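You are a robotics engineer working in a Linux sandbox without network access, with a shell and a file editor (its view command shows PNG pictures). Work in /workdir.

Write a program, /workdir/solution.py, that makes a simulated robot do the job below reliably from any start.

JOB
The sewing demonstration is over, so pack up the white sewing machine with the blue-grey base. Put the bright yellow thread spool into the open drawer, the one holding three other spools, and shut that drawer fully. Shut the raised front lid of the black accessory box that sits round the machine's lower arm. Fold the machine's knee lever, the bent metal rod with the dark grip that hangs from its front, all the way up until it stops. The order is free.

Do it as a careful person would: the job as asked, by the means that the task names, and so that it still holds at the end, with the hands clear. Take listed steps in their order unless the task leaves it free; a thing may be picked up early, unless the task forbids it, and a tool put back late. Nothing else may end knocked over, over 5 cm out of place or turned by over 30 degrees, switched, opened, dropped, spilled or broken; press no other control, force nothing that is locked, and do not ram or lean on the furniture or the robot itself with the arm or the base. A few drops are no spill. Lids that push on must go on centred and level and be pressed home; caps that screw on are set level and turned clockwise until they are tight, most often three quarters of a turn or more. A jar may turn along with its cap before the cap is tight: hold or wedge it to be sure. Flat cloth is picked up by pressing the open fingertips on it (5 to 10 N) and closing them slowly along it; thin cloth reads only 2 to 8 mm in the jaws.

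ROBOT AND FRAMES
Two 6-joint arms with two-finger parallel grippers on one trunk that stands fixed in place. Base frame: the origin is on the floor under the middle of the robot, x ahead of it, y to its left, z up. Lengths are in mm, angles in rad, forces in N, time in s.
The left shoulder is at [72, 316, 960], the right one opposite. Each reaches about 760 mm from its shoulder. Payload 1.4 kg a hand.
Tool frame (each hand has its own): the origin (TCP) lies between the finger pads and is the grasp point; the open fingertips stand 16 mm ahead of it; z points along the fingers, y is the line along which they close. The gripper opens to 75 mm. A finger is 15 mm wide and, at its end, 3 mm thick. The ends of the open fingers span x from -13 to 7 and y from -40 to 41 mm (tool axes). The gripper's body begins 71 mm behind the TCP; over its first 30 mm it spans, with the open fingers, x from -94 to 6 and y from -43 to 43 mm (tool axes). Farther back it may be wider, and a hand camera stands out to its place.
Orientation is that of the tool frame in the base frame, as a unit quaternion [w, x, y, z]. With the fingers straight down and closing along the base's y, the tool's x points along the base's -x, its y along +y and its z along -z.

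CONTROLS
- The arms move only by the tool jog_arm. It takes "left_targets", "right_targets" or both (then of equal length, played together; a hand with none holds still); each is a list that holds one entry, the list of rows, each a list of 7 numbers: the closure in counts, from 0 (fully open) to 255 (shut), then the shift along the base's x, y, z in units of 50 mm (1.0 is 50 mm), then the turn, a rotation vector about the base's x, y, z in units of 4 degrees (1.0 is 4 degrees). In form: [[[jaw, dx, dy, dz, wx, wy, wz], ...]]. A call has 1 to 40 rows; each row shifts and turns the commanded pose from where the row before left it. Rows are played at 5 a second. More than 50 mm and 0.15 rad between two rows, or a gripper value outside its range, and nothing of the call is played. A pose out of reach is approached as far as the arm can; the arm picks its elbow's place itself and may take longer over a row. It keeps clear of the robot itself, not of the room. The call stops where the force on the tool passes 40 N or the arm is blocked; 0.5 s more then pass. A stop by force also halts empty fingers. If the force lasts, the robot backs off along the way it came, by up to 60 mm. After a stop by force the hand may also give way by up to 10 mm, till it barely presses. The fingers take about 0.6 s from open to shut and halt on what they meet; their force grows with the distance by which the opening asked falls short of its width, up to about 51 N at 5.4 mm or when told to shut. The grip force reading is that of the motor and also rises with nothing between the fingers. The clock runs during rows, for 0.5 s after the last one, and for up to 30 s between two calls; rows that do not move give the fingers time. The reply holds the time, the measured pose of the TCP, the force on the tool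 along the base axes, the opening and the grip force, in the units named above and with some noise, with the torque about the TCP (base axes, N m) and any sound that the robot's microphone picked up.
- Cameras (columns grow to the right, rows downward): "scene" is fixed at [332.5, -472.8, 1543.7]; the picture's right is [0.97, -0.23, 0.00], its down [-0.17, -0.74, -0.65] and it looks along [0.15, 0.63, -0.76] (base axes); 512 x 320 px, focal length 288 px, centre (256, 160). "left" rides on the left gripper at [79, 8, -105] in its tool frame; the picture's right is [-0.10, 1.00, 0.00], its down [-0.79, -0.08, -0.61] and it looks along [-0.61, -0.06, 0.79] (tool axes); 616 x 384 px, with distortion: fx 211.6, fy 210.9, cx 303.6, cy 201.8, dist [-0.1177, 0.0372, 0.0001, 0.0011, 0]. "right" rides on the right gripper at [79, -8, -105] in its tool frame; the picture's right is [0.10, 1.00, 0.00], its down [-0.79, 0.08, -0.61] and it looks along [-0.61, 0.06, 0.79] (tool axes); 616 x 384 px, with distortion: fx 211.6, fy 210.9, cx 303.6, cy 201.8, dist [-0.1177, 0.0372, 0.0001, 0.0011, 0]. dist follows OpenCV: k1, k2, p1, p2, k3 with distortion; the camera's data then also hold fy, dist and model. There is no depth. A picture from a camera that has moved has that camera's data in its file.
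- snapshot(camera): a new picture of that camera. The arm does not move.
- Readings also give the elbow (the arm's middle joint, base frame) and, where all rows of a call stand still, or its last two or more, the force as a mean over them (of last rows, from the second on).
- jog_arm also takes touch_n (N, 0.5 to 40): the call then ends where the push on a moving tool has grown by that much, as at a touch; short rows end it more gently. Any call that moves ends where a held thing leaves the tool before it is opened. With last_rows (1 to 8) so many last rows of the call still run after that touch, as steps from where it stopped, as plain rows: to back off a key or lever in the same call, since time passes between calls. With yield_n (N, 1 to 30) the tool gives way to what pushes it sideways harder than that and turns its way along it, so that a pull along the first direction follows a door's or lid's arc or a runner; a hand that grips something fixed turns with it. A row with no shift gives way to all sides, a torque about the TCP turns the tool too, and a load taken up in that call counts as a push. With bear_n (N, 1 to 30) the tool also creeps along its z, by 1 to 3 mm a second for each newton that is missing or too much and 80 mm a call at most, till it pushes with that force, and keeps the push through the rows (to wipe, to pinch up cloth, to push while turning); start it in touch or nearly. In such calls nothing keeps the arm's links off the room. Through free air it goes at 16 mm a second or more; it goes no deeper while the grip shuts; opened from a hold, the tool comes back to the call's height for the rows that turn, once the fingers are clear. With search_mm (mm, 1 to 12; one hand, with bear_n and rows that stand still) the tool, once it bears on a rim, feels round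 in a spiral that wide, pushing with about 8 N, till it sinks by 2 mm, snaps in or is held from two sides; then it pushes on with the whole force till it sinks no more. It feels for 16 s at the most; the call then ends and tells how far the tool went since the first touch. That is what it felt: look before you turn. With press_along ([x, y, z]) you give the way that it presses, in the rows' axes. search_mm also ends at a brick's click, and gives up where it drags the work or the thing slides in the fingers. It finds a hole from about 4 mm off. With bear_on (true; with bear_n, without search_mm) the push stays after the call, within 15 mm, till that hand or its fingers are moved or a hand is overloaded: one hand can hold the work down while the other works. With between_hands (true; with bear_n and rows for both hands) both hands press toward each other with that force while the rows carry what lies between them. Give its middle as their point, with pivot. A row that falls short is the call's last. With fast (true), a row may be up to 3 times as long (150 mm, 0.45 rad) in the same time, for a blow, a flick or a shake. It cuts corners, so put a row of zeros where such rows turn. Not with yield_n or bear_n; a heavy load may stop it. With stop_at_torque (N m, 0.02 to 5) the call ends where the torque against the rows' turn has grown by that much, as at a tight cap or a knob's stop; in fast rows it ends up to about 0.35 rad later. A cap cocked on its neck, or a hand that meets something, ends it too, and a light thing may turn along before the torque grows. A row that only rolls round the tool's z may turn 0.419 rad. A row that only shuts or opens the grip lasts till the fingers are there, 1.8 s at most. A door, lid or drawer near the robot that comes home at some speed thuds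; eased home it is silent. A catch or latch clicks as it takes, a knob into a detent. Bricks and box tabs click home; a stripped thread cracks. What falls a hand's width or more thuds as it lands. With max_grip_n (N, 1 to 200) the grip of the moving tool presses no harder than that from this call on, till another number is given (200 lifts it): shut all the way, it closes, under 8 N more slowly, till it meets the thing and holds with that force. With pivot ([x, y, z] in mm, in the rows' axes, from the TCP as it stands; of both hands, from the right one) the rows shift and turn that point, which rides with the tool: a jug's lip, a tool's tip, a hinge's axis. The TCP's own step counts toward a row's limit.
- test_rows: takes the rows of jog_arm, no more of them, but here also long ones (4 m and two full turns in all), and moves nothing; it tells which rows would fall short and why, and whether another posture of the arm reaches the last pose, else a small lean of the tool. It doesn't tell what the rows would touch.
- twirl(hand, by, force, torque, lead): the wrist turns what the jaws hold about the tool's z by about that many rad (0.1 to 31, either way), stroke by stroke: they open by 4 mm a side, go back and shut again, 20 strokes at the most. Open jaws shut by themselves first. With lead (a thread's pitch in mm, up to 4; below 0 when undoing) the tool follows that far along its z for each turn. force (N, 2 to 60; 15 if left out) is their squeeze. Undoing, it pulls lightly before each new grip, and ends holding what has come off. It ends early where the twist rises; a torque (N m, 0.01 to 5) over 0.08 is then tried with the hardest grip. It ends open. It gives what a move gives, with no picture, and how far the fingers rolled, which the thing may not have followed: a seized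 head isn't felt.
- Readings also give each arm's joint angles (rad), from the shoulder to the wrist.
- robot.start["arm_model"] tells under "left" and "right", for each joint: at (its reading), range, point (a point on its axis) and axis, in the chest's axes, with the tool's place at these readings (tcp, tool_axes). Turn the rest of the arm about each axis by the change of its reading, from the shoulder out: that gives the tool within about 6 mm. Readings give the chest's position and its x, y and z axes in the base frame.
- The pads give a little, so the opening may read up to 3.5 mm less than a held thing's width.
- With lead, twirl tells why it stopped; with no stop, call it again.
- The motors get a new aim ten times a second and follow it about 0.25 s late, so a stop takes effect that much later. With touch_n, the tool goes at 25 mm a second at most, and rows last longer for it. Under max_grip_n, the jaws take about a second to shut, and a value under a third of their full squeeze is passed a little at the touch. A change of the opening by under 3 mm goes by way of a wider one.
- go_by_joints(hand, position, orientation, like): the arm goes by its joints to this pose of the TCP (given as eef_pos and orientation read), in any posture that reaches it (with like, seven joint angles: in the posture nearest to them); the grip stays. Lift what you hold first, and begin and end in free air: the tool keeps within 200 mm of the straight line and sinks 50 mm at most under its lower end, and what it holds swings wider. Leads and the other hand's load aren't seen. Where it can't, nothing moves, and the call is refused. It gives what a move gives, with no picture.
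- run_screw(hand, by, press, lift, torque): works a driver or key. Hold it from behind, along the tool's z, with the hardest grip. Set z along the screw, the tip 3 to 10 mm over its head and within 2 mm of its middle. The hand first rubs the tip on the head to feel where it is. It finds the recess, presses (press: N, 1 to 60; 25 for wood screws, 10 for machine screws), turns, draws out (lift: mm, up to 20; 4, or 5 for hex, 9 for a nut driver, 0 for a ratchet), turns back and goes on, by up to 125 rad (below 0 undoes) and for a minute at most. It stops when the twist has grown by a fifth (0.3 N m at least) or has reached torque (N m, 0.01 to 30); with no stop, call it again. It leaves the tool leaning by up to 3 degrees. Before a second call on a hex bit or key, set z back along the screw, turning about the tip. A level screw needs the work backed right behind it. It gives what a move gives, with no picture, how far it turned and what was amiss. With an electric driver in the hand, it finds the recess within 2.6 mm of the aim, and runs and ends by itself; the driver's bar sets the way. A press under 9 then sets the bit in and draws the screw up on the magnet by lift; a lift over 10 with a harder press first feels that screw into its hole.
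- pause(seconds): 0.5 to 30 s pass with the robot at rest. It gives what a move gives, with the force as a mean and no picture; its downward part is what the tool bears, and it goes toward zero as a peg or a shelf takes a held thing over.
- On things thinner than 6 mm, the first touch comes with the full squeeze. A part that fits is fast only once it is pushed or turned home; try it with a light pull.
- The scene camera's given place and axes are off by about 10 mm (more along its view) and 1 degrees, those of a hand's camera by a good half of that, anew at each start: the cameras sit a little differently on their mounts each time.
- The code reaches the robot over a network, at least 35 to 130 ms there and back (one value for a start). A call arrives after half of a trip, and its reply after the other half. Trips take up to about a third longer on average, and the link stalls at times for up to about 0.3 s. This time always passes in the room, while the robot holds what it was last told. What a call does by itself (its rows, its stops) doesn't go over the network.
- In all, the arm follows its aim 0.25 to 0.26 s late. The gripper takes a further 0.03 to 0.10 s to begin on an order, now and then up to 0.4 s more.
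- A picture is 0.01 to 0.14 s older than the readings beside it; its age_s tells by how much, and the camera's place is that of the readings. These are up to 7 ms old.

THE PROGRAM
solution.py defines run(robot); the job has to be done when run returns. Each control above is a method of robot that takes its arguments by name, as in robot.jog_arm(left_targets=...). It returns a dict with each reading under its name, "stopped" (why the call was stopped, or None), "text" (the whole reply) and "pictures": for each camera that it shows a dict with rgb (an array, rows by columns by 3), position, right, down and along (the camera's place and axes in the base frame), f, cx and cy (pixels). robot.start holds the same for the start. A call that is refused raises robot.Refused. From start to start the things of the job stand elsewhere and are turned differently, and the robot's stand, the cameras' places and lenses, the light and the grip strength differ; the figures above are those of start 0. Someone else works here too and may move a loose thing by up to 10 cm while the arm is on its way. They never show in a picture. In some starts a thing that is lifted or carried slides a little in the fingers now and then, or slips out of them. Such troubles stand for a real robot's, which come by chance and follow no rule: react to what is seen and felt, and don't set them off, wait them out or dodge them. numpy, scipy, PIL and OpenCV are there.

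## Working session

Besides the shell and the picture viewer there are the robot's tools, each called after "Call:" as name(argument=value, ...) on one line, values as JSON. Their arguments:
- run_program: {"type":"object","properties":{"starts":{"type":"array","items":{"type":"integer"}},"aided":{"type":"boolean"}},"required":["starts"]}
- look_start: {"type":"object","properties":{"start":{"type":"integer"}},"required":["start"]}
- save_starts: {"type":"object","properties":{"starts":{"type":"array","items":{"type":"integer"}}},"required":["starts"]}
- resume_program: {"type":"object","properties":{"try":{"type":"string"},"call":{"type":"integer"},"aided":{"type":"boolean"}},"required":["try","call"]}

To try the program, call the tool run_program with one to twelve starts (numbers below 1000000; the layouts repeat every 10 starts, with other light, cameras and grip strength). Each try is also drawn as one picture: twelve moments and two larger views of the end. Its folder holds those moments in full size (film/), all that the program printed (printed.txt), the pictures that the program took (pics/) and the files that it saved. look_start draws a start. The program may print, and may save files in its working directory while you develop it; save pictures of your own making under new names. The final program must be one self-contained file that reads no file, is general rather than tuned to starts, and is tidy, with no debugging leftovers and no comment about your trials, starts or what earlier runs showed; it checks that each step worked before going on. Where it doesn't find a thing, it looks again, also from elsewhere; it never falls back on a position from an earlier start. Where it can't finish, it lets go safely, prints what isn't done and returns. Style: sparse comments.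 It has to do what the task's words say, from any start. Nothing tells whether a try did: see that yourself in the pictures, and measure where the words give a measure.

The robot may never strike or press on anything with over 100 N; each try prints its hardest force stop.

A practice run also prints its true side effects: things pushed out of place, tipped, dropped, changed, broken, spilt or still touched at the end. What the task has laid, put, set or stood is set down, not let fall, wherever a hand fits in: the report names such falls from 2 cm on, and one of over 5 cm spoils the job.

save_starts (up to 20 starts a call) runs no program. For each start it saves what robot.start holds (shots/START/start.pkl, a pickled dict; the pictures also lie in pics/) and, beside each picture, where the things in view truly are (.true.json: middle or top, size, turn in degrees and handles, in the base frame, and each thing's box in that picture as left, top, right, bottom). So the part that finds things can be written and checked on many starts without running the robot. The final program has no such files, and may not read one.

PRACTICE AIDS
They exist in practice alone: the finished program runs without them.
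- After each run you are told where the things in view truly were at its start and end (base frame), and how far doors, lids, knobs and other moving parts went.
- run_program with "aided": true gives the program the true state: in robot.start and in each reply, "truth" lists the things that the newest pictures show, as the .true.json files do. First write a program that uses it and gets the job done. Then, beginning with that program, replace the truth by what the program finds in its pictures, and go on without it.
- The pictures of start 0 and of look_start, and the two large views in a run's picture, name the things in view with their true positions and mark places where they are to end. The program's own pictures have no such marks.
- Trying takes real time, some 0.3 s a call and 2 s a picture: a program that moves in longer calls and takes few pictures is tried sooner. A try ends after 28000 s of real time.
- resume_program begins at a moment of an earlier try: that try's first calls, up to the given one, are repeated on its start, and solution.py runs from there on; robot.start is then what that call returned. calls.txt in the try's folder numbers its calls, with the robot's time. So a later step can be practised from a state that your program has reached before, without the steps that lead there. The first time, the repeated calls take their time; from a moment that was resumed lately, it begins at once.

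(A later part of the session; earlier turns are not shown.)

```bash
cd /workdir; cat src/d_job.py
```

```text
# ---------------------------------------------------------------- the spool

SEARCH_VIEWS = [((-230, 70, 1020), (10, 70, 810)), ((-150, 150, 1020), (30, 160, 830)),
                ((-150, -60, 1020), (20, -100, 830)), ((-280, 0, 930), (-60, 0, 650)),
                ((-170, 120, 920), (-130, -50, 650)), ((-170, -90, 920), (-130, 50, 650))]


def standing(spool):
    return abs(spool[2, 2]) > 0.8


def in_drawer(spool):
    return spool is not None and spool[2, 3] < DRAWER_FLOOR + 80


def holder(rig):
    return next((hand for hand, arm in rig.arms.items() if arm.load is not None), None)


def find_spool(rig):
    def pictures():
        for eye, target in SEARCH_VIEWS:
            rig.view(rig.engaged, eye, target)
            yield rig.look(rig.engaged)
        rig.park_both()
        yield rig.look("scene")

    rig.engage(rig.engaged)
    for picture in pictures():
        rig.room.spool = resting_spool(picture, rig.room, rig.rng)
        if rig.room.spool is not None:
            dbg("found", rig.room.spool[:3, 3], rig.room.spool[:3, 2], picture.misfit)  #DEV
            return
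    raise Failed("the yellow spool is nowhere to be seen")


def sight_spool(rig, hand):
    """Update the spool's pose from the hand's camera; returns how far that is from the last one."""
    picture = rig.look(hand)
    if hidden(carry(rig.room.spool, THREAD), picture.pose[:3, 3], [MAT_FRINGE, TABLE]).mean() > 0.5:
        return 0
    seen = resting_spool(picture, rig.room, rig.rng)
    before, rig.room.spool = rig.room.spool, seen
    if seen is None:
        raise Failed("the spool is not where it was")
    dbg("sight", seen[:3, 3], seen[:3, 2], picture.misfit)  #DEV
    swing = np.linalg.norm(np.cross(seen[:3, 2], before[:3, 2]))
    return np.linalg.norm(seen[:3, 3] - before[:3, 3]) + 20 * swing


def has_slid(rig, hand):
    """Check the hold by picture; if the spool has slid in the fingers, take that into account."""
    arm, picture = rig.arms[hand], rig.look(hand)
    tool = rig.tool(hand)
    seen = held_spool(picture, rig.room, tool, arm.load, rig.rng)
    if arm.opening < 18:
        raise Failed("the spool is not in the fingers")
    if seen is None:
        dbg("hold unseen", picture.misfit, arm.opening)  #DEV
        return False
    before, now = (picture.project(carry(tool @ load, SPOOL)) for load in (arm.load, seen))
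    slid = np.linalg.norm(now - before, axis=1).mean() > 5
    dbg("hold", between(np.eye(4), seen @ np.linalg.inv(arm.load))[[1, 3, 5]] * [57, 1, 1], arm.opening, picture.misfit, np.linalg.norm(now - before, axis=1).mean(), "SLID" * int(slid))  #DEV
    if slid:
        arm.load = seen
    return slid


def plan_grasp(rig, hand):
    spool, boxes = rig.room.spool, rig.room.boxes(spool=False)
    heading = rig.heading(hand, spool[:3, 3])
    heights, enough = ([13, 8], 12) if standing(spool) else ([6, 6], 7)

    def tools(p):
        axes = attitude(p[:, 0], p[:, 1])
        above = np.outer(np.interp(p[:, 1], [45, 75], heights), Z)
        return pose(axes, spool[:3, 3] + above - p[:, 2:] * axes[:, :, 2])

    def score(p):
        value = rig.merit(hand, backed(tools(p), [0, 35, 70]), FULL_OPENING, boxes, enough).min(1)
        value -= np.interp(p[:, 1], [0, 35, 55, 70, 95], [3, 0, 1, 3, 15])
        value -= 0.5 * p[:, 2] + 0.01 * abs(p[:, 0] - heading)
        if not standing(spool):
            skew = np.radians(p[:, 0]) - np.arctan2(spool[1, 2], spool[0, 2])
            value -= 12 * abs(np.sin(2 * skew)) + 3 * abs(np.sin(skew))
        return value

    best, value = search(score, [heading - 100, 0, 0], [heading + 100, 95, 6], rig.rng, 100, 10)
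    dbg("grasp", hand, best, value)  #DEV
    return tools(best[None])[0], value


def plan_setting(rig, hand, load, region, level, rise, bonus=lambda places: 0):
    """Poses that lower the held spool on a free spot of the region, and their worth."""
    boxes = [box for box in rig.room.boxes(spool=False) if box[4] < 1100]
    others = [(*box[:5], box[5] + 10) for box in boxes if box[5] > level]
    heights = np.linspace(rise, 0, int(rise / 35) + 2)
    held = carry(load, SPOOL)

    def tools(p):
        axes = attitude(*p[:, 2:5].T)
        place = np.c_[p[:, :2] - (axes @ load[:3, 3])[:, :2], level - (axes[:, 2] @ held.T).min(1)]
        return pose(axes[:, None], place[:, None] + heights[:, None] * (Z + p[:, 5:] * X)[:, None])

    def score(p):
        path = tools(p)
        spools = path @ load
        value = np.minimum(rig.merit(hand, path, np.ptp(held[:, 1]) + 9, boxes, 14).min(1),
                           box_distance(carry(spools, SPOOL), others).min((1, 2)))
        tilt = np.degrees(np.arccos(np.minimum(abs(spools[:, -1, 2, 2]), 1)))
        return value - np.interp(tilt, [0, 10, 22, 32, 60, 90], [0, 1.5, 6, 22, 22, 11]) + bonus(p[:, :2])

    headings = rig.heading(hand, [*np.mean(region, 0), 0]) + np.array([-70, 0, 70])
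    best, value = max((search(score, [*region[0], heading - 45, -10, -25, -0.3],
                              [*region[1], heading + 45, 95, 25, 0.1], rig.rng, 70, 18)
                       for heading in headings), key=lambda option: option[1])
    dbg("setting", hand, best, value - bonus(best[:2]), "tilt", np.degrees(np.arccos((tools(best[None])[0, -1] @ load)[2, 2])))  #DEV
    return tools(best[None])[0], value - bonus(best[:2])


def plan_stowing(rig, hand, load):
    region = np.array([(25, -110), (75, 110)]) + [sight_drawer(rig), 0]
    return plan_setting(rig, hand, load, region, DRAWER_FLOOR, 195)


def plan_staging(rig, hand, load, stower):
    """Set the spool on the mat nearer to the hand that stows it, for a steeper grasp."""
    foot = rig.calibration.foot(stower)[:2, 3]
    return plan_setting(rig, hand, load, [(21, -90), (30, 230)], MAT_TOP, 20,
                        lambda places: -0.2 * np.linalg.norm(places - foot, axis=-1))


def pick_spool(rig, hand):
    arm, room = rig.arms[hand], rig.room
    rig.engage(hand)
    arm.jaws = FULL_OPENING
    for _ in range(4):
        grasp = plan_grasp(rig, hand)[0]
        if rig.solve(hand, grasp)[1] > 12:
            raise Failed("the spool is out of reach")
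        offset = grasp[:3, 3] - room.spool[:3, 3]
        rig.travel(hand, backed(grasp, [70])[0])
        if sight_spool(rig, hand) < 7:
            break
    for distance in (35, 0):
        rig.line(hand, backed(pose(grasp[:3, :3], room.spool[:3, 3] + offset), [distance])[0])
        if sight_spool(rig, hand) > 14:
            raise Failed("the spool has moved")
    rig.line(hand, pose(grasp[:3, :3], room.spool[:3, 3] + offset))
    arm.grip(0, max_grip_n=30)
    arm.load, room.spool = np.linalg.solve(rig.tool(hand), room.spool), None
    arm.load[1, 3] = 0
    rig.line(hand, moved(rig.tool(hand), Z, 18), 6, settle=False)
    has_slid(rig, hand)


def set_spool_down(rig, hand, planners):
    """Carry the spool low over mat and drawer, lower it till it rests and let go."""
    arm, room = rig.arms[hand], rig.room

    def plan():
        for planner in planners:
            path, value = planner(rig, hand, arm.load)
            if value > 1:
                return path
        raise Failed("there is no room to set the spool down")

    def exposure(tools):
        places = (tools @ arm.load)[..., :3, 3]
        safe = [(5, 60, -330, 290, 0, 2000), (-85, 20, -120, 120, 0, 2000)]
        return np.maximum(box_distance(places, safe), 0) + 0.3 * np.maximum(places[..., 2] - 860, 0)

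    for _ in range(3):
        path = plan()
        rig.travel(hand, path[0], 20, exposure)
        if not has_slid(rig, hand):
            break
    for tool in [*path[:-1], *moved(path[-1], Z, [12, -1])]:
        rig.line(hand, tool, 8)
        dbg("lower", tool[:3, 3], rig.tool(hand)[:3, 3] - tool[:3, 3], arm.force, arm.opening)  #DEV
        if arm.opening < 18:
            raise Failed("the spool is not in the fingers")
        if np.linalg.norm(between(rig.tool(hand), tool)) > 16:
            raise Failed("the hand is held up above the spool's place")
    spool = rig.tool(hand) @ arm.load
    room.spool = pose(place=spool[:3, 3]) if standing(spool) else spool
    arm.grip(arm.opening + 14)
    arm.load = None
    rig.line(hand, moved(path[0], Z, 30), 8, settle=False)
    arm.grip(FULL_OPENING)
    rig.back_off(hand, 50)
    dbg("left at", room.spool[:3, 3])  #DEV
    rig.view(hand, [room.spool[0, 3] - 200, room.spool[1, 3], 960], room.spool[:3, 3])
    sight_spool(rig, hand)


def stow_spool(rig):
    room = rig.room
    if not holder(rig):
        rig.park_both()
    usual = np.linalg.inv(pose(attitude(0, 50), 13 * Z))
    worth = {hand: plan_stowing(rig, hand, usual)[1] for hand in HANDS}
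    stower = max(worth, key=worth.get)
    for _ in range(3):
        hand = holder(rig)
        if hand is None:
            if room.spool is None:
                find_spool(rig)
            if in_drawer(room.spool):
                return
            hand = max(HANDS, key=lambda hand: plan_grasp(rig, hand)[1] + 8 * (worth[hand] > 5))
            pick_spool(rig, hand)
        set_spool_down(rig, hand, [plan_stowing, partial(plan_staging, stower=stower)])
        if in_drawer(room.spool):
            return
    raise Failed("no grasp lets the hand into the drawer")


# ---------------------------------------------------------------- drawer, lid and lever

def fingertips_at(axes, places):
    return pose(axes, places - FINGERTIP * axes[..., 2])


def reach(rig, hand, way):
    """How far the shut fingertips are in a direction."""
    return (carry(rig.tool(hand), FINGER[FINGER[:, 2] > 0]) @ way).max()


def best_hand(rig, score, low, high, count=80, rounds=8):
    """Engage the hand for which the search finds the best parameters; returns both."""
    rig.park_both()
    options = {hand: search(partial(score, hand), low, high, rig.rng, count, rounds) for hand in HANDS}
    hand = max(HANDS, key=lambda hand: options[hand][1] + 3 * (hand in rig.calibrated))
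    dbg("hand", hand, options)  #DEV
    if options[hand][1] < 0:
        raise Failed("neither hand gets there")
    rig.engage(hand)
    return hand, options[hand][0][None]


def sight_drawer(rig):
    """The drawer's shift, measured anew if it has been moved."""
    for eye in ((-370, 0, 960), (-330, 70, 1030), (-330, -60, 900)):
        if rig.room.drawer is None:
            rig.view(rig.engaged, eye, (-90, 0, 730))
            rig.room.drawer = drawer_shift(rig.look(rig.engaged))
    if rig.room.drawer is None:
        raise Failed("the drawer's front is not to be seen")
    return rig.room.drawer


def draw_out_drawer(rig):
    """Hook the fingertips behind the drawer's front and pull, so that the hand fits in."""
    shift = sight_drawer(rig)
    if shift < DRAWER_ROOMY + 15:
        return
    back, pull = DRAWER_FRONT[0][1] + shift, DRAWER_ROOMY - shift
    boxes = rig.room.boxes() + [SPOOL_ZONE]

    def tools(p):
        places = np.outer(p[:, 0], Y)[:, None] + [(back + 36, 0, 800), (back + 40, 0, 722)]
        return fingertips_at(attitude(p[:, 1], p[:, 2])[:, None], places)

    def score(hand, p):
        value = rig.merit(hand, tools(p), 0, boxes, 12).min(1)
        value += rig.merit(hand, moved(tools(p)[:, 1], X, pull - 25), 0, FURNITURE, 20) - 20
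        return value - 0.02 * abs(p[:, 0]) - 8 * abs(tools(p)[:, 0, 0, 2])

    hand, best = best_hand(rig, score, [-110, -100, 0], [40, 100, 45], 100, 10)
    above, hooked = tools(best)[0]
    rig.arms[hand].jaws = 0
    rig.travel(hand, above)
    rig.look(hand)
    rig.line(hand, above)
    rig.line(hand, hooked, 8)
    fingers = carry(hooked, np.vstack(finger_points(0)))
    slack = fingers[fingers[:, 2] < DRAWER_RIM + 3, 0].min() - back
    rig.room.drawer = None
    goal, lead = moved(hooked, X, pull - slack - 6), 0
    for _ in range(4):
        rig.line(hand, moved(goal, -X, lead), 5, settle=False)
        lag = rig.tool(hand)[0, 3] - goal[0, 3]
        dbg("pull", lead, lag, rig.arms[hand].force)  #DEV
        if lag < 4:
            break
        lead = min(lead + lag, 40)
    for tool in moved(np.stack([hooked, above]), X, pull):
        rig.line(hand, tool, 8, settle=False)
    if sight_drawer(rig) >= DRAWER_ROOMY + 15:
        raise Failed("the drawer has not come far enough")


def shut_drawer(rig):
    face, shut = DRAWER_FACE + sight_drawer(rig), DRAWER_FACE + DRAWER_SHUT
    start = min(face - 45, shut - 120)
    boxes = FURNITURE + MACHINE + CLUTTER

    def tools(p, depths):
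        places = np.pad(p[:, None, :2], ((0, 0), (0, 0), (1, 0))) + np.outer(depths, X)
        leans = p[:, 3:4] - p[:, 4:] * np.interp(depths, [start, shut - 60], [1, 0])
        return fingertips_at(attitude(p[:, 2:3], leans), places)

    def score(hand, p):
        value = rig.merit(hand, tools(p, np.linspace(start, shut, 5)), 0, boxes, 22).min(1)
        value -= rig.solve(hand, tools(p, [shut + 30]))[1][:, 0]
        return value - 0.02 * abs(p[:, 0]) - 0.1 * abs(p[:, 2]) - 0.1 * p[:, 4]

    hand, best = best_hand(rig, score, [-120, 655, -40, 70, 0], [120, 685, 40, 95, 15], 100, 10)
    clear, withdrawn, near = tools(best, [start, shut - 120, shut - 8])[0]
    rig.arms[hand].jaws = 0
    rig.travel(hand, clear)
    rig.look(hand)
    rig.room.drawer = None
    if in_drawer(rig.room.spool):
        rig.room.spool = None
    rig.drive(hand, rig.solve(hand, tools(best, np.linspace(start, shut - 20, 20))[0])[0], 7)
    rig.line(hand, near, 2, settle=False)
    stalled = rig.press(hand, moved(near, X, np.arange(60)), 14)
    dbg("drawer gap", shut - reach(rig, hand, X))  #DEV
    rig.line(hand, withdrawn, 12, settle=False)
    gap = DRAWER_SHUT - sight_drawer(rig)
    if gap > 4 or not stalled:
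        raise Failed(f"the drawer stands about {gap:.0f} mm open")


def shut_lid(rig):
    arc = lid_points([LID_RAISED, LID_RAISED, 80, 60, 40, 20, 0],
                     [22, 22, 23, 24, 25, 25, 24], [50, 16, 9, 8, 9, 11, 14])
    boxes = FURNITURE + MACHINE[2:] + CLUTTER + rig.room.drawer_boxes()

    def tools(p):
        return fingertips_at(attitude(p[:, 0], p[:, 1])[:, None], arc - 3 * Y)

    def score(hand, p):
        value = rig.merit(hand, tools(p), 0, boxes, 20).min(1)
        value -= rig.solve(hand, moved(tools(p)[:, -1], X - Z, 12))[1]
        return value - 0.05 * abs(p[:, 0]) - 0.05 * abs(p[:, 1] - 55)

    hand, best = best_hand(rig, score, [-60, 35], [60, 80])
    path = tools(best)[0]
    rig.arms[hand].jaws = 0
    rig.travel(hand, path[0])
    rig.look(hand)
    lid_looks_raised(rig.look(hand))  #DEV
    rig.line(hand, path[1])
    rig.drive(hand, rig.solve(hand, path[2:])[0], 2)
    rig.press(hand, moved(path[-1], -Z, np.arange(0, 28, 3)), 2)
    gap = -reach(rig, hand, -Z) - LID_TOP
    dbg("lid gap", gap)  #DEV
    for way in (45 * Z - 20 * X, -70 * X):
        rig.line(hand, moved(rig.tool(hand), way, 1), 12, settle=False)
    if lid_looks_raised(rig.look(hand)) or gap > 7:
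        raise Failed("the lid is still up")
    rig.room.lid = 0


def sight_lever(rig, hand):
    """Measure the lever's angle from the side; it stays as believed where no view tells."""
    rig.arms[hand].jaws = 0
    for eye in ((-230, 0, 1030), (-150, 40, 950), (-320, -20, 920)):
        rig.view(hand, eye, (lever_points(rig.room.lever)[4] + (20, -60, TABLE_TOP)) / 2)
        angle = lever_angle(rig.look(hand), rig.room)
        if angle is not None:
            rig.room.lever = float(np.clip(angle, 0, LEVER_FOLDED))
            return


def fold_lever(rig):
    room, opening = rig.room, 56
    rod, boxes = along(LEVER_BENDS[2:], 2)[:-17], room.boxes()
    angles = np.linspace(room.lever, LEVER_FOLDED, 17)

    def tools(p, angles):
        """p: the place on the rod, the swing round it and its change, the pitch and its change."""
        index = np.minimum(p[:, 0] * len(rod), len(rod) - 2).astype(int)
        down = rod[index + 1] - rod[index]
        slope = np.arctan2(-down[:, 0], -down[:, 2])[:, None] + np.radians(angles)
        swing, pitch = (p[:, k, None] + p[:, k + 1, None] * angles / LEVER_FOLDED for k in (1, 3))
        places = LEVER_PIVOT + (about(Y, np.radians(angles)) @ rod[index][:, None, :, None])[..., 0]
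        return pose(about(Y, slope) @ attitude(swing, pitch), places) @ pose(place=4 * Z)

    def onward(held):
        return unit(np.cross(Y, held[..., :3, 3] - LEVER_PIVOT))

    def score(hand, p):
        held = tools(p, angles[::4])
        path = np.concatenate([backed(held[:, 0], [55]), held, backed(held[:, -1], [55])], 1)
        value = np.min([rig.merit(hand, path[:, k], opening, boxes, 14, lever=angle)
                        for k, angle in enumerate(np.pad(angles[::4], 1, "edge"))], 0)
        value -= 2 * rig.strain(hand, pose(place=40 * onward(held[:, -1])) @ held[:, -1])
        return value - 0.08 * abs(p[:, 2]) - 0.02 * abs(p[:, 4]) + 3 * p[:, 0]

    hand, best = best_hand(rig, score, [0, -100, -40, 30, -100], [1, 100, 40, 130, 30], 150, 14)
    arm, path = rig.arms[hand], tools(best, angles)[0]
    sight_lever(rig, hand)
    if abs(room.lever - angles[0]) > 2.5:
        raise Failed("the lever is not where it was")
    arm.jaws = opening
    rig.travel(hand, backed(path[0], [55])[0])
    rig.line(hand, path[0])
    arm.grip(0, max_grip_n=20)
    dbg("rod", arm.opening)  #DEV
    if arm.opening < 4:
        raise Failed("the fingers missed the lever")
    for k in range(1, len(path), 4):
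        rig.drive(hand, rig.solve(hand, path[k:k + 4])[0], 8)
        room.lever = angles[k + 3]
    breakaway = np.interp(angles[0], [60, LEVER_FOLDED], [14, 24])
    stalled = rig.press(hand, moved(path[-1], onward(path[-1]), np.arange(0, 90, 4)), 3, breakaway)
    arm.grip(opening)
    rig.line(hand, backed(path[-1], [55])[0], settle=False)
    sight_lever(rig, hand)
    if room.lever < LEVER_FOLDED - 1 or not stalled:
        raise Failed("the lever is not at its stop")


# ---------------------------------------------------------------- the job

def get_clear(rig):
    """After a failed step: let go of anything but the spool and draw the hands out of tight places."""
    for hand, arm in rig.arms.items():
        if arm.opening < 18:
            arm.load = None
        if arm.load is None and arm.jaws == 0 and arm.opening > 4:
            arm.grip(arm.opening + 25)
        if rig.clearance(hand, rig.joints(hand), FULL_OPENING, rig.room.boxes()) < 60:
            rig.back_off(hand, 200 if hand_in_drawer(rig, hand) else 70)


def hand_in_drawer(rig, hand):
    inside = (DRAWER_FACE + DRAWER_OUT, 0, -150, 150, 600, 800)
    return box_distance(rig.tool(hand)[:3, 3], [inside]) < 0


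def put_back(rig):
    hand = holder(rig)
    if hand:
        set_spool_down(rig, hand, [partial(plan_staging, stower=hand)])


def attempt(rig, name, step, tries):
    dbg("STEP", name)  #DEV
    for left in reversed(range(tries)):
        try:
            return step(rig)
        except (Failed, rig.robot.Refused) as error:
            dbg("FAILED", error)  #DEV
            if not left:
                print(f"Not done: {name} ({error}).")
            with suppress(Failed, rig.robot.Refused):
                get_clear(rig)


def run(robot):
    rig = Rig(robot)
    try:
        rig.locate()
        for hand in HANDS:
            rig.back_off(hand)
    except (Failed, robot.Refused) as error:
        print(f"Not done: spool, drawer, lid and knee lever ({error}).")
        return
    attempt(rig, "making room in the drawer", draw_out_drawer, 3)
    attempt(rig, "putting the spool into the drawer", stow_spool, 6)
    attempt(rig, "setting the spool down", put_back, 2)
    if not holder(rig):
        attempt(rig, "shutting the drawer", shut_drawer, 3)
        attempt(rig, "shutting the lid", shut_lid, 3)
        attempt(rig, "folding the knee lever", fold_lever, 4)
    attempt(rig, "drawing the hands clear", Rig.park_both, 2)
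```

```bash
cd /workdir; cat dev/inject1.py; ls runs | tail; ls runs/016_start302 runs/016_start302/pics runs/016_start302/film | head -80
```

```text
_count = {"find": 0, "pick": 0}
_find, _pick = find_spool, pick_spool
def find_spool(rig):
    _find(rig)
    _count["find"] += 1
    if _count["find"] == 1:
        rig.room.spool[1, 3] += -90 if rig.room.spool[1, 3] > 150 else 80
        dbg("INJECT belief", rig.room.spool[:3, 3])
def pick_spool(rig, hand):
    _pick(rig, hand)
    _count["pick"] += 1
    if _count["pick"] == 1:
        arm = rig.arms[hand]
        t = rig.tool(hand)
        ax = unit(t[:3, 2] * [1, 1, 0])
        rig.line(hand, pose(about(ax, 0.7) @ t[:3, :3], t[:3, 3] + 22 * Z), settle=False)
        arm.grip(70); arm.grip(0)
        dbg("INJECT drop")
015_start101
015_start107
015_start109
015_start200
015_start203
015_start205
016_start300
016_start302
016_start304
016_start307
runs/016_start302:
calls.txt
dbg.txt
film
film.png
log.pkl
pics
printed.txt
solution.py

runs/016_start302/film:
00_0s.png
01_19s.png
02_45s.png
03_89s.png
04_114s.png
05_154s.png
06_195s.png
07_241s.png
08_303s.png
09_377s.png
10_476s.png
11_583s.png

runs/016_start302/pics:
000_left.json
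000_left.png
000_right.json
000_right.png
000_scene.json
000_scene.png
001_scene.json
001_scene.png
013_left.json
013_left.png
016_left.json
016_left.png
020_left.json
020_left.png
024_left.json
024_left.png
028_left.json
028_left.png
048_left.json
048_left.png
054_left.json
054_left.png
058_left.json
058_left.png
061_left.json
061_left.png
071_left.json
071_left.png
076_left.json
076_left.png
083_left.json
083_left.png
091_left.json
091_left.png
100_left.json
100_left.png
103_left.json
103_left.png
107_left.json
107_left.png
110_left.json
110_left.png
113_left.json
113_left.png
117_left.json
117_left.png
119_scene.json
119_scene.png
127_left.json
127_left.png
130_left.json
130_left.png
133_left.json
133_left.png
137_left.json
```

```bash
cd /workdir; cat src/c_arm.py
```

```text
# ---------------------------------------------------------------- room, arms and planning

# Camera place, the point that it looks at and its roll, for the left hand.
CALIBRATION_VIEWS = [((-300, 170, 1060), (-20, 0, 770), 0), ((-200, 30, 1100), (-20, -60, 770), 35),
                     ((-330, 40, 960), (-20, 40, 740), -25), ((-170, 90, 1020), (-30, 30, 740), 0)]


class Room:
    """What is known of the parts that move."""

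    def __init__(self):
        self.drawer = 0.0       # pushed in by so much; None while that is unsure
        self.lid = LID_RAISED
        self.lever = 0.0
        self.spool = None

    def marks(self, eye):
        marks = edge_marks(FIXED_EDGES, eye)
        if self.drawer is None:
            return marks
        return np.vstack([marks, edge_marks(DRAWER_EDGES, eye, self.drawer)])

    def drawer_boxes(self):
        if self.drawer is None:
            return [(-168 + DRAWER_OUT, 4, -169, 169, 622, DRAWER_RIM)]
        return slid(DRAWER_FRONT + DRAWER_TRAY + DRAWER_CONTENTS, self.drawer)

    def lid_boxes(self):
        return [(46, 70, *LID_SPAN, 856, 896)] if self.lid > 45 else []

    def opaque(self):
        return FURNITURE + MACHINE + [ACCESSORY_BOX] + self.lid_boxes() + self.drawer_boxes()

    def surfaces(self):
        """What the spool may rest on."""
        return [MAT, (-19, 250, -450, 400, 775, TABLE_TOP), (-300, -19, -500, -305, 776, TABLE_TOP),
                slid(DRAWER_TRAY, self.drawer or 0)[-1]]

    def boxes(self, spool=True):
        boxes = self.opaque() + CLUTTER
        if spool and self.spool is not None:
            points = carry(self.spool, SPOOL)
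            boxes.append(np.stack([points.min(0), points.max(0)], 1).ravel())
        return boxes


def rod_distance(points, angle):
    """Distance to the knee lever; the angle may differ from one set of points to the next."""
    local = (points - LEVER_PIVOT) @ about(Y, np.radians(angle))
    nearest = np.full(local.shape[:-1], 99.0)
    close = abs(local[..., 1]) < 110
    local = local[close]
    gaps = []
    for start, end in zip(LEVER_BENDS, LEVER_BENDS[1:]):
        share = np.clip((local - start) @ (end - start) / ((end - start) ** 2).sum(), 0, 1)
        gaps.append(np.linalg.norm(local - start - share[:, None] * (end - start), axis=-1))
    nearest[close] = np.minimum(np.min(gaps, 0) - ROD_RADIUS, gaps[-1] - GRIP_RADIUS)
    return nearest


def given_pose(data):
    axes = np.transpose([data["right"], data["down"], data["along"]])
    return pose(Rotation.from_matrix(axes).as_matrix(), data["position"])


class Arm:
    """Drives one arm along joint paths, leading its joints by what their friction holds back."""

    REAL_JOINTS = [0, 1, 3, 4, 5, 6]
    FRICTION = np.radians([0.27, 0.47, 0.5, 0.55, 0.42, 0.35])

    def __init__(self, robot, hand):
        self.robot, self.hand = robot, hand
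        model = robot.start["arm_model"][hand]
        mirror = np.sign(model["axis"][0][2])
        self.signs = np.array([mirror, 1, 1, 1, mirror, mirror])
        self.foot = pose(place=np.add(model["point"][0], robot.start["chest position"]))
        self.limits = np.sort([self.convert(end) for end in np.transpose(model["range"])], 0)
        self.limits += [[0.03, 0.03, 0.32, 0.03, 0.03, 0.03], [-0.03] * 6]
        self.take(robot.start)
        self.command = self.read_pose()
        self.mount = np.linalg.inv(self.command) @ given_pose(robot.start["pictures"][hand])
        self.aim = self.joints.copy()
        self.slack = np.zeros(6)    # how far the aim leans on each joint's friction
        self.jaws = FULL_OPENING
        self.load = None        # the held spool's pose in the tool frame
        self.adrift = True      # the commanded pose is only roughly known

    def convert(self, readings):
        middle = np.array([0, 0, 0, 0, np.pi / 2, 0])
        return (np.asarray(readings)[self.REAL_JOINTS] - middle) * self.signs + middle

    def take(self, reply):
        self.reply = reply
        self.joints = self.convert(reply[self.hand + "_joint angles"])
        self.opening = reply[self.hand + "_gripper_width"]
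        self.force = np.array(reply.get(self.hand + "_mean force", reply[self.hand + "_wrist_force"]))

    def read_pose(self):
        axes = Rotation.from_quat(np.roll(self.reply[self.hand + "_orientation"], -1)).as_matrix()
        return pose(axes, self.reply[self.hand + "_eef_pos"])

    def play(self, aims, stride, rest=1, **options):
        """Command the joint aims in turn, at most stride mm a row. False if it was stopped."""
        aims = np.vstack([self.aim, np.clip(aims, *self.limits)])
        fine = np.vstack([np.linspace(a, b, 12) for a, b in zip(aims, aims[1:])])
        tools = forward(fine)[0]
        spin = Rotation.from_matrix(tools[1:, :3, :3] @ tools[:-1, :3, :3].swapaxes(1, 2)).magnitude()
        shift = np.linalg.norm(np.diff(tools[:, :3, 3], axis=0), axis=1)
        bend = abs(np.diff(fine, axis=0)).max(1)
        way = np.r_[0, np.cumsum(np.max([shift, 280 * spin, 240 * bend], 0) + 1e-6)]
        stops = np.linspace(0, way[-1], int(way[-1] / stride) + 2)[1:]
        if stride > 12 and len(stops) > 1:
            stops = np.r_[stops[:-1], way[-1] - stops[0] * np.array([0.45, 0.15, 0])]
        steps = np.transpose([np.interp(stops, way, column) for column in fine.T])
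        steps = np.vstack([steps] + [steps[-1]] * rest)
        closure = float(np.clip(255 * (1 - self.jaws / FULL_OPENING), 0, 255))
        for part in np.split(steps, range(40, len(steps), 40)):
            targets = np.vstack([[self.command], self.foot @ forward(part)[0]])
            spin = Rotation.from_matrix(targets[1:, :3, :3] @ targets[:-1, :3, :3].swapaxes(1, 2))
            rows = np.c_[np.diff(targets[:, :3, 3], axis=0) / 50, spin.as_rotvec(degrees=True) / 4]
            rows = [[closure, *row] for row in rows.round(6).tolist()]
            self.take(self.robot.jog_arm(**{self.hand + "_targets": [rows]}, **options))
            for change in np.diff(np.vstack([self.aim, part]), axis=0):
                self.slack = np.clip(self.slack + change, -self.FRICTION, self.FRICTION)
            self.command, self.aim = targets[-1], part[-1]
            if self.reply["stopped"] or "out of reach" in self.reply["text"]:
                short = np.linalg.norm(between(self.command, self.read_pose()) * POSE_WEIGHTS)
                self.command, self.aim, self.adrift = self.read_pose(), self.joints.copy(), True
                if self.reply["stopped"] or short > 12:
                    return False
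        return True

    def anchor(self):
        """Make the commanded pose known again by commanding it outright."""
        orientation = np.roll(Rotation.from_matrix(self.command[:3, :3]).as_quat(), 1)
        try:
            self.take(self.robot.go_by_joints(
                hand=self.hand, position=self.command[:3, 3].tolist(), orientation=orientation.tolist(),
                like=list(self.reply[self.hand + "_joint angles"])))
            self.adrift = bool(self.reply["stopped"])
        except self.robot.Refused:
            pass

    def follow(self, path, stride):
        """Follow joint readings; each joint is led in the way that it moves."""
        moves = np.diff(np.vstack([self.joints, path]), axis=0)
        lead = self.FRICTION * np.clip(moves / np.radians(0.15), -1, 1)
        return self.play(np.hstack([path - 0.8 * moves + lead, path + lead]).reshape(-1, 6), stride)

    def settle(self, goal, tolerance=1.5):
        """Close in on the goal, leaving out joint errors that hardly move the tool."""
        def miss(change):
            return between(forward(goal)[0], forward(goal + change)[0]) * POSE_WEIGHTS

        motion = slopes(miss, [1e-4] * 6)
        telling = np.linalg.solve(motion.T @ motion + 12 ** 2 * np.eye(6), motion.T @ motion)
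        gain, way = np.ones(6), np.zeros(6)
        for _ in range(5):
            if np.linalg.norm(miss(self.joints - goal)) < tolerance:
                break
            error = telling @ (goal - self.joints)
            gain[way * error < 0] *= 0.55
            way = np.sign(error) * (abs(error) > np.radians(0.08))
            step = abs(error) + np.maximum(0.5 * self.FRICTION - way * self.slack, 0)
            self.play([self.aim + gain * way * step], 3)

    def come_to_rest(self):
        for _ in range(4):
            before = self.joints
            self.take(self.robot.pause(seconds=0.6))
            if abs(self.joints - before).max() < 0.003:
                break

    def grip(self, opening, **options):
        self.jaws = opening
        self.play([self.aim], 8, rest=5, **options)


class Rig:
    """Both arms and the cameras, worked in the bench frame."""

    def __init__(self, robot):
        self.robot = robot
        self.rng = np.random.default_rng(0)
        self.arms = {hand: Arm(robot, hand) for hand in HANDS}
        self.room = Room()
        self.calibration = None
        self.calibrated = set()
        self.engaged = "right"

    def joints(self, hand):
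        return self.calibration.true_joints(hand, self.arms[hand].joints)

    def tool(self, hand, q=None):
        return self.calibration.foot(hand) @ forward(self.joints(hand) if q is None else q)[0]

    def solve(self, hand, tools):
        """Joints for tool poses, and by how many mm each pose is beyond the arm."""
        q, spare = inverse(np.linalg.inv(self.calibration.foot(hand)) @ tools)
        low, high = self.arms[hand].limits + self.calibration.part(hand + " joints")
        beyond = np.maximum(np.maximum(low - q, q - high) + 0.02, 0).sum(-1)
        return q, np.maximum(2 - spare, 0) + 150 * beyond

    def strain(self, hand, tools):
        """A charge for poses that are beyond the arm or stretch it nearly straight."""
        q, beyond = self.solve(hand, tools)
        return 3 * beyond + 8 * np.maximum(0.6 - q[..., 2], 0)

    def heading(self, hand, place):
        way = np.asarray(place) - self.calibration.foot(hand)[:3, 3]
        return np.degrees(np.arctan2(way[..., 1], way[..., 0]))

    def balls(self, hand, q):
        """Centres and radii of balls that cover the arm, the gripper's motor and the camera."""
        foot = self.calibration.foot(hand)
        tool, joints = forward(q)
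        shoulder, elbow, wrist, knuckle = np.moveaxis(joints, -2, 0)
        ahead = np.cross(about(Z, q[..., 0]) @ Y, unit(wrist - knuckle))
        arm = [knuckle, knuckle + 50 * ahead, wrist, (shoulder + elbow) / 2]
        arm += [wrist + share * (elbow - wrist) for share in (0.25, 0.5, 0.75, 1)]
        camera = self.arms[hand].mount[:3, 3] + [6, 0, -8]
        on_tool = np.vstack([(-44, 0, -115), (-44, 0, -140), np.linspace(camera, (-10, 0, -120), 8)])
        centres = np.concatenate([np.stack(arm, -2), carry(tool, on_tool)], -2)
        return carry(foot, centres), np.array([40, 45, 45, 55, 55, 55, 55, 60, 45, 35, 19] + [7] * 7)

    def shape(self, hand, q, opening, load=None):
        parts = finger_points(opening) + [body_points()]
        if load is not None:
            parts.append(carry(load, SPOOL))
        skin = carry(self.tool(hand, q), np.vstack(parts))
        centres, radii = self.balls(hand, q)
        return np.concatenate([skin, centres], -2), np.r_[np.zeros(skin.shape[-2]), radii]

    def clearance(self, hand, q, opening, boxes, load=None, lever=None):
        points, radii = self.shape(hand, q, opening, load)
        lever = self.room.lever if lever is None else lever
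        gap = np.minimum(box_distance(points, boxes), rod_distance(points, lever))
        centres, sizes = points[..., radii > 0, :], radii[radii > 0]
        centres = np.concatenate([centres, carry(self.tool(hand, q), PALM)], -2)
        sizes = np.r_[sizes, PALM_RADII]
        other = HANDS[hand == "left"]
        others, other_sizes = self.balls(other, self.joints(other))
        others, other_sizes = np.vstack([others, carry(self.tool(other), PALM)]), np.r_[other_sizes, PALM_RADII]
        apart = np.linalg.norm(centres[..., None, :] - others, axis=-1) - other_sizes - 15
        own = box_distance(carry(np.linalg.inv(self.calibration.base()), centres), TRUNK)
        return np.minimum((gap - radii).min(-1), (np.minimum(apart.min(-1), own) - sizes).min(-1))

    def merit(self, hand, tools, opening, boxes, enough, **options):
        """Clearance of tool poses, up to what is enough, less the strain."""
        q, beyond = self.solve(hand, tools)
        value = np.zeros(beyond.shape)
        near = beyond < 25
        if near.any():
            value[near] = np.minimum(self.clearance(hand, q[near], opening, boxes, **options), enough)
        return value - self.strain(hand, tools)

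    def drive(self, hand, path, stride, settle=False):
        arm = self.arms[hand]
        path = np.array([2 * q - self.calibration.true_joints(hand, q) for q in path])
        if not arm.follow(path, stride):
            raise Failed(f"the {hand} arm was stopped on its way")
        if settle:
            arm.settle(path[-1])

    def line(self, hand, goal, stride=10, settle=True):
        start = self.tool(hand)
        step = between(start, goal)
        shares = np.linspace(0, 1, int(np.linalg.norm(step * [200, 200, 200, 1, 1, 1]) / 15) + 2)[1:]
        self.drive(hand, self.solve(hand, nudge(start, shares[:, None] * step))[0], stride, settle)

    def travel(self, hand, goal, stride=32, cost=None, settle=False):
        """Go to a tool pose through free air, by two points on the way where that is needed."""
        arm = self.arms[hand]
        if arm.adrift:
            arm.anchor()
        start, end = self.joints(hand), self.solve(hand, goal)[0]
        boxes, opening = self.room.boxes(), max(arm.opening, arm.jaws)

        def routes(detours, count):
            knots = np.linspace(start, end, 4) + np.pad(detours.reshape(-1, 2, 6), ((0, 0), (1, 1), (0, 0)))
            blend = np.maximum(1 - abs(np.linspace(0, 3, 3 * count + 1)[:, None] - np.arange(4)), 0)
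            return blend @ knots

        def gaps(q):
            return self.clearance(hand, q, opening, boxes, arm.load)

        def score(detours):
            q = routes(detours, 6)
            beyond = np.maximum(np.maximum(arm.limits[0] - q, q - arm.limits[1]) + 0.05, 0).sum((1, 2))
            value = -(np.maximum(30 - gaps(q), 0) ** 3).mean(1) / 100 - 300 * beyond
            value -= 10 * np.linalg.norm(np.diff(q, axis=1), axis=2).sum(1)
            return value - (cost(self.tool(hand, q)).mean(1) if cost else 0)

        detour = np.zeros(12)
        direct = gaps(routes(detour, 20))[0]
        ends = min(direct[0], direct[-1])
        if cost or direct.min() < min(25, ends - 1):
            for width in (0.25, 0.5, 0.9):
                detour, _ = search(score, [-width] * 12, [width] * 12, self.rng, 50, 9)
                if gaps(routes(detour, 20)).min() > min(8, ends - 3):
                    break
            else:
                raise Failed(f"no free way for the {hand} arm")
        self.drive(hand, routes(detour, 1)[0, 1:], stride, settle)

    def park(self, hand):
        outward = np.sign(self.arms[hand].foot[1, 3])
        q = np.array([[outward * swing, -0.35, 1.75, 1.3, np.pi / 2, 0] for swing in (0.5, 0.3, 0.1, 0.8)])
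        gap = self.clearance(hand, q, FULL_OPENING, self.room.boxes())
        goal = q[np.minimum(gap, 50).argmax()]
        if abs(goal - self.joints(hand)).max() > 0.1:
            self.travel(hand, self.tool(hand, goal))

    def park_both(self):
        for hand in HANDS:
            self.park(hand)

    def snapshot(self, name):
        arm = self.arms.get(name)
        if arm:
            arm.come_to_rest()
        data = self.robot.snapshot(camera=name)["pictures"][name]
        return Picture(name, data, arm.joints, arm.opening) if arm else Picture(name, data)

    def look(self, name):
        picture = self.snapshot(name)
        picture.share = self.calibration.fit_bench(picture, self.room, self.rng)
        return picture

    def viewpoint(self, hand, eye, target, roll=0):
        """A tool pose that puts the camera near the eye with the target clear of the fingers."""
        def tools(p):
            way = np.asarray(target) - p[:, :3]
            lean = np.degrees(np.arctan2(np.hypot(way[:, 0], way[:, 1]), -way[:, 2])) - p[:, 3]
            axes = attitude(np.degrees(np.arctan2(way[:, 1], way[:, 0])), lean)
            axes = turn(unit(way) * np.radians(roll)) @ axes
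            return pose(axes, p[:, :3] - axes @ self.arms[hand].mount[:3, 3])

        def score(p):
            return (self.merit(hand, tools(p), FULL_OPENING, self.room.boxes(), 45)
                    - 0.1 * np.linalg.norm(p[:, :3] - eye, axis=1) - 0.3 * abs(p[:, 3] - 20))

        best, value = search(score, [*np.subtract(eye, 250), 10], [*np.add(eye, 250), 30], self.rng, 100, 8)
        return tools(best[None])[0], value

    def find_bench(self, picture):
        arm = self.arms.get(picture.name)
        mounts = {hand: arm.mount for hand, arm in self.arms.items()}
        mounts["scene"] = given_pose(self.robot.start["pictures"]["scene"])
        feet = {hand: arm.foot for hand, arm in self.arms.items()}
        camera = arm.foot @ forward(picture.joints)[0] @ arm.mount if arm else mounts["scene"]
        options = [Calibration(guess, feet, mounts) for guess in bench_guesses(picture, camera, self.rng)]
        shares = [option.fit_bench(picture, self.room, self.rng) for option in options]
        if max(shares) >= GOOD_SHARE:
            self.calibration = options[int(np.argmax(shares))]

    def locate(self):
        """Find the bench with any camera, raising the hands for other views if need be."""
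        for lift in (0, 0.25, 0.25):
            for arm in self.arms.values() if lift else ():
                arm.follow(arm.joints - [[0, lift, 0, 0, 0, 0]], 20)
            for name in ("scene", *HANDS):
                self.find_bench(self.snapshot(name))
                if self.calibration:
                    return
        raise Failed("the sewing bench is nowhere to be seen")

    def view(self, hand, eye, target, roll=0):
        self.travel(hand, self.viewpoint(hand, eye, target, roll)[0])

    def engage(self, hand):
        """Clear the other arm away; at first use, calibrate this one on views of the bench."""
        self.park(HANDS[hand == "left"])
        self.engaged = hand
        if hand in self.calibrated:
            return
        self.arms[hand].jaws = FULL_OPENING
        side = np.array([1, 1 if hand == "left" else -1, 1])
        for shift in (0, 40, -40):
            pictures = []
            for eye, target, roll in CALIBRATION_VIEWS:
                self.view(hand, side * eye + shift * Y, side * target, side[1] * roll)
                pictures.append(self.snapshot(hand))
            self.calibration.fit_fingers(pictures, self.rng)
            shares = [self.calibration.fit_bench(picture, self.room, self.rng) for picture in pictures]
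            if np.median(shares) >= GOOD_SHARE:
                self.calibrated.add(hand)
                return
        raise Failed(f"the {hand} camera does not find the bench")

    def back_off(self, hand, distance=70):
        """Draw the hand away in a straight line, by the freest of a few ways."""
        arm, tool = self.arms[hand], self.tool(hand)
        ways = unit(np.array([-tool[:3, 2], Z, -X, Z - tool[:3, 2], Z - X]))
        paths = moved(tool, ways, np.linspace(10, distance, 6))
        values = self.merit(hand, paths, arm.opening, self.room.boxes(), 80, load=arm.load)
        self.line(hand, paths[-1, (values.mean(0) + 4 * values.min(0)).argmax()], 12, settle=False)

    def press(self, hand, path, patience, lead=0):
        """Push on in steps along a straight path until the force rises or the hand stalls.

        Stalled is hardly moving for so many steps, with the command ahead by at least the lead.
        False if neither came about.
        """
        arm = self.arms[hand]
        stride = path[1, :3, 3] - path[0, :3, 3]
        way = unit(stride) @ self.calibration.base()[:3, :3]
        depths, before = [way @ arm.read_pose()[:3, 3]], arm.force
        for step in np.diff(self.solve(hand, path)[0], axis=0):
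            if not arm.play([arm.aim + step], 1.1, rest=2):
                return bool(arm.reply["stopped"])
            depths.append(way @ arm.read_pose()[:3, 3])
            slow = len(depths) > patience and np.diff(depths)[-patience:].mean() < np.linalg.norm(stride) / 3
            push, ahead = way @ (before - arm.force), way @ arm.command[:3, 3] - depths[-1]
            dbg("press", "%.1f/%.0f/%.0f" % (depths[-1] - depths[0], push, ahead))  #DEV
            if push > 9 or slow and ahead >= lead:
                return True
        return False
```

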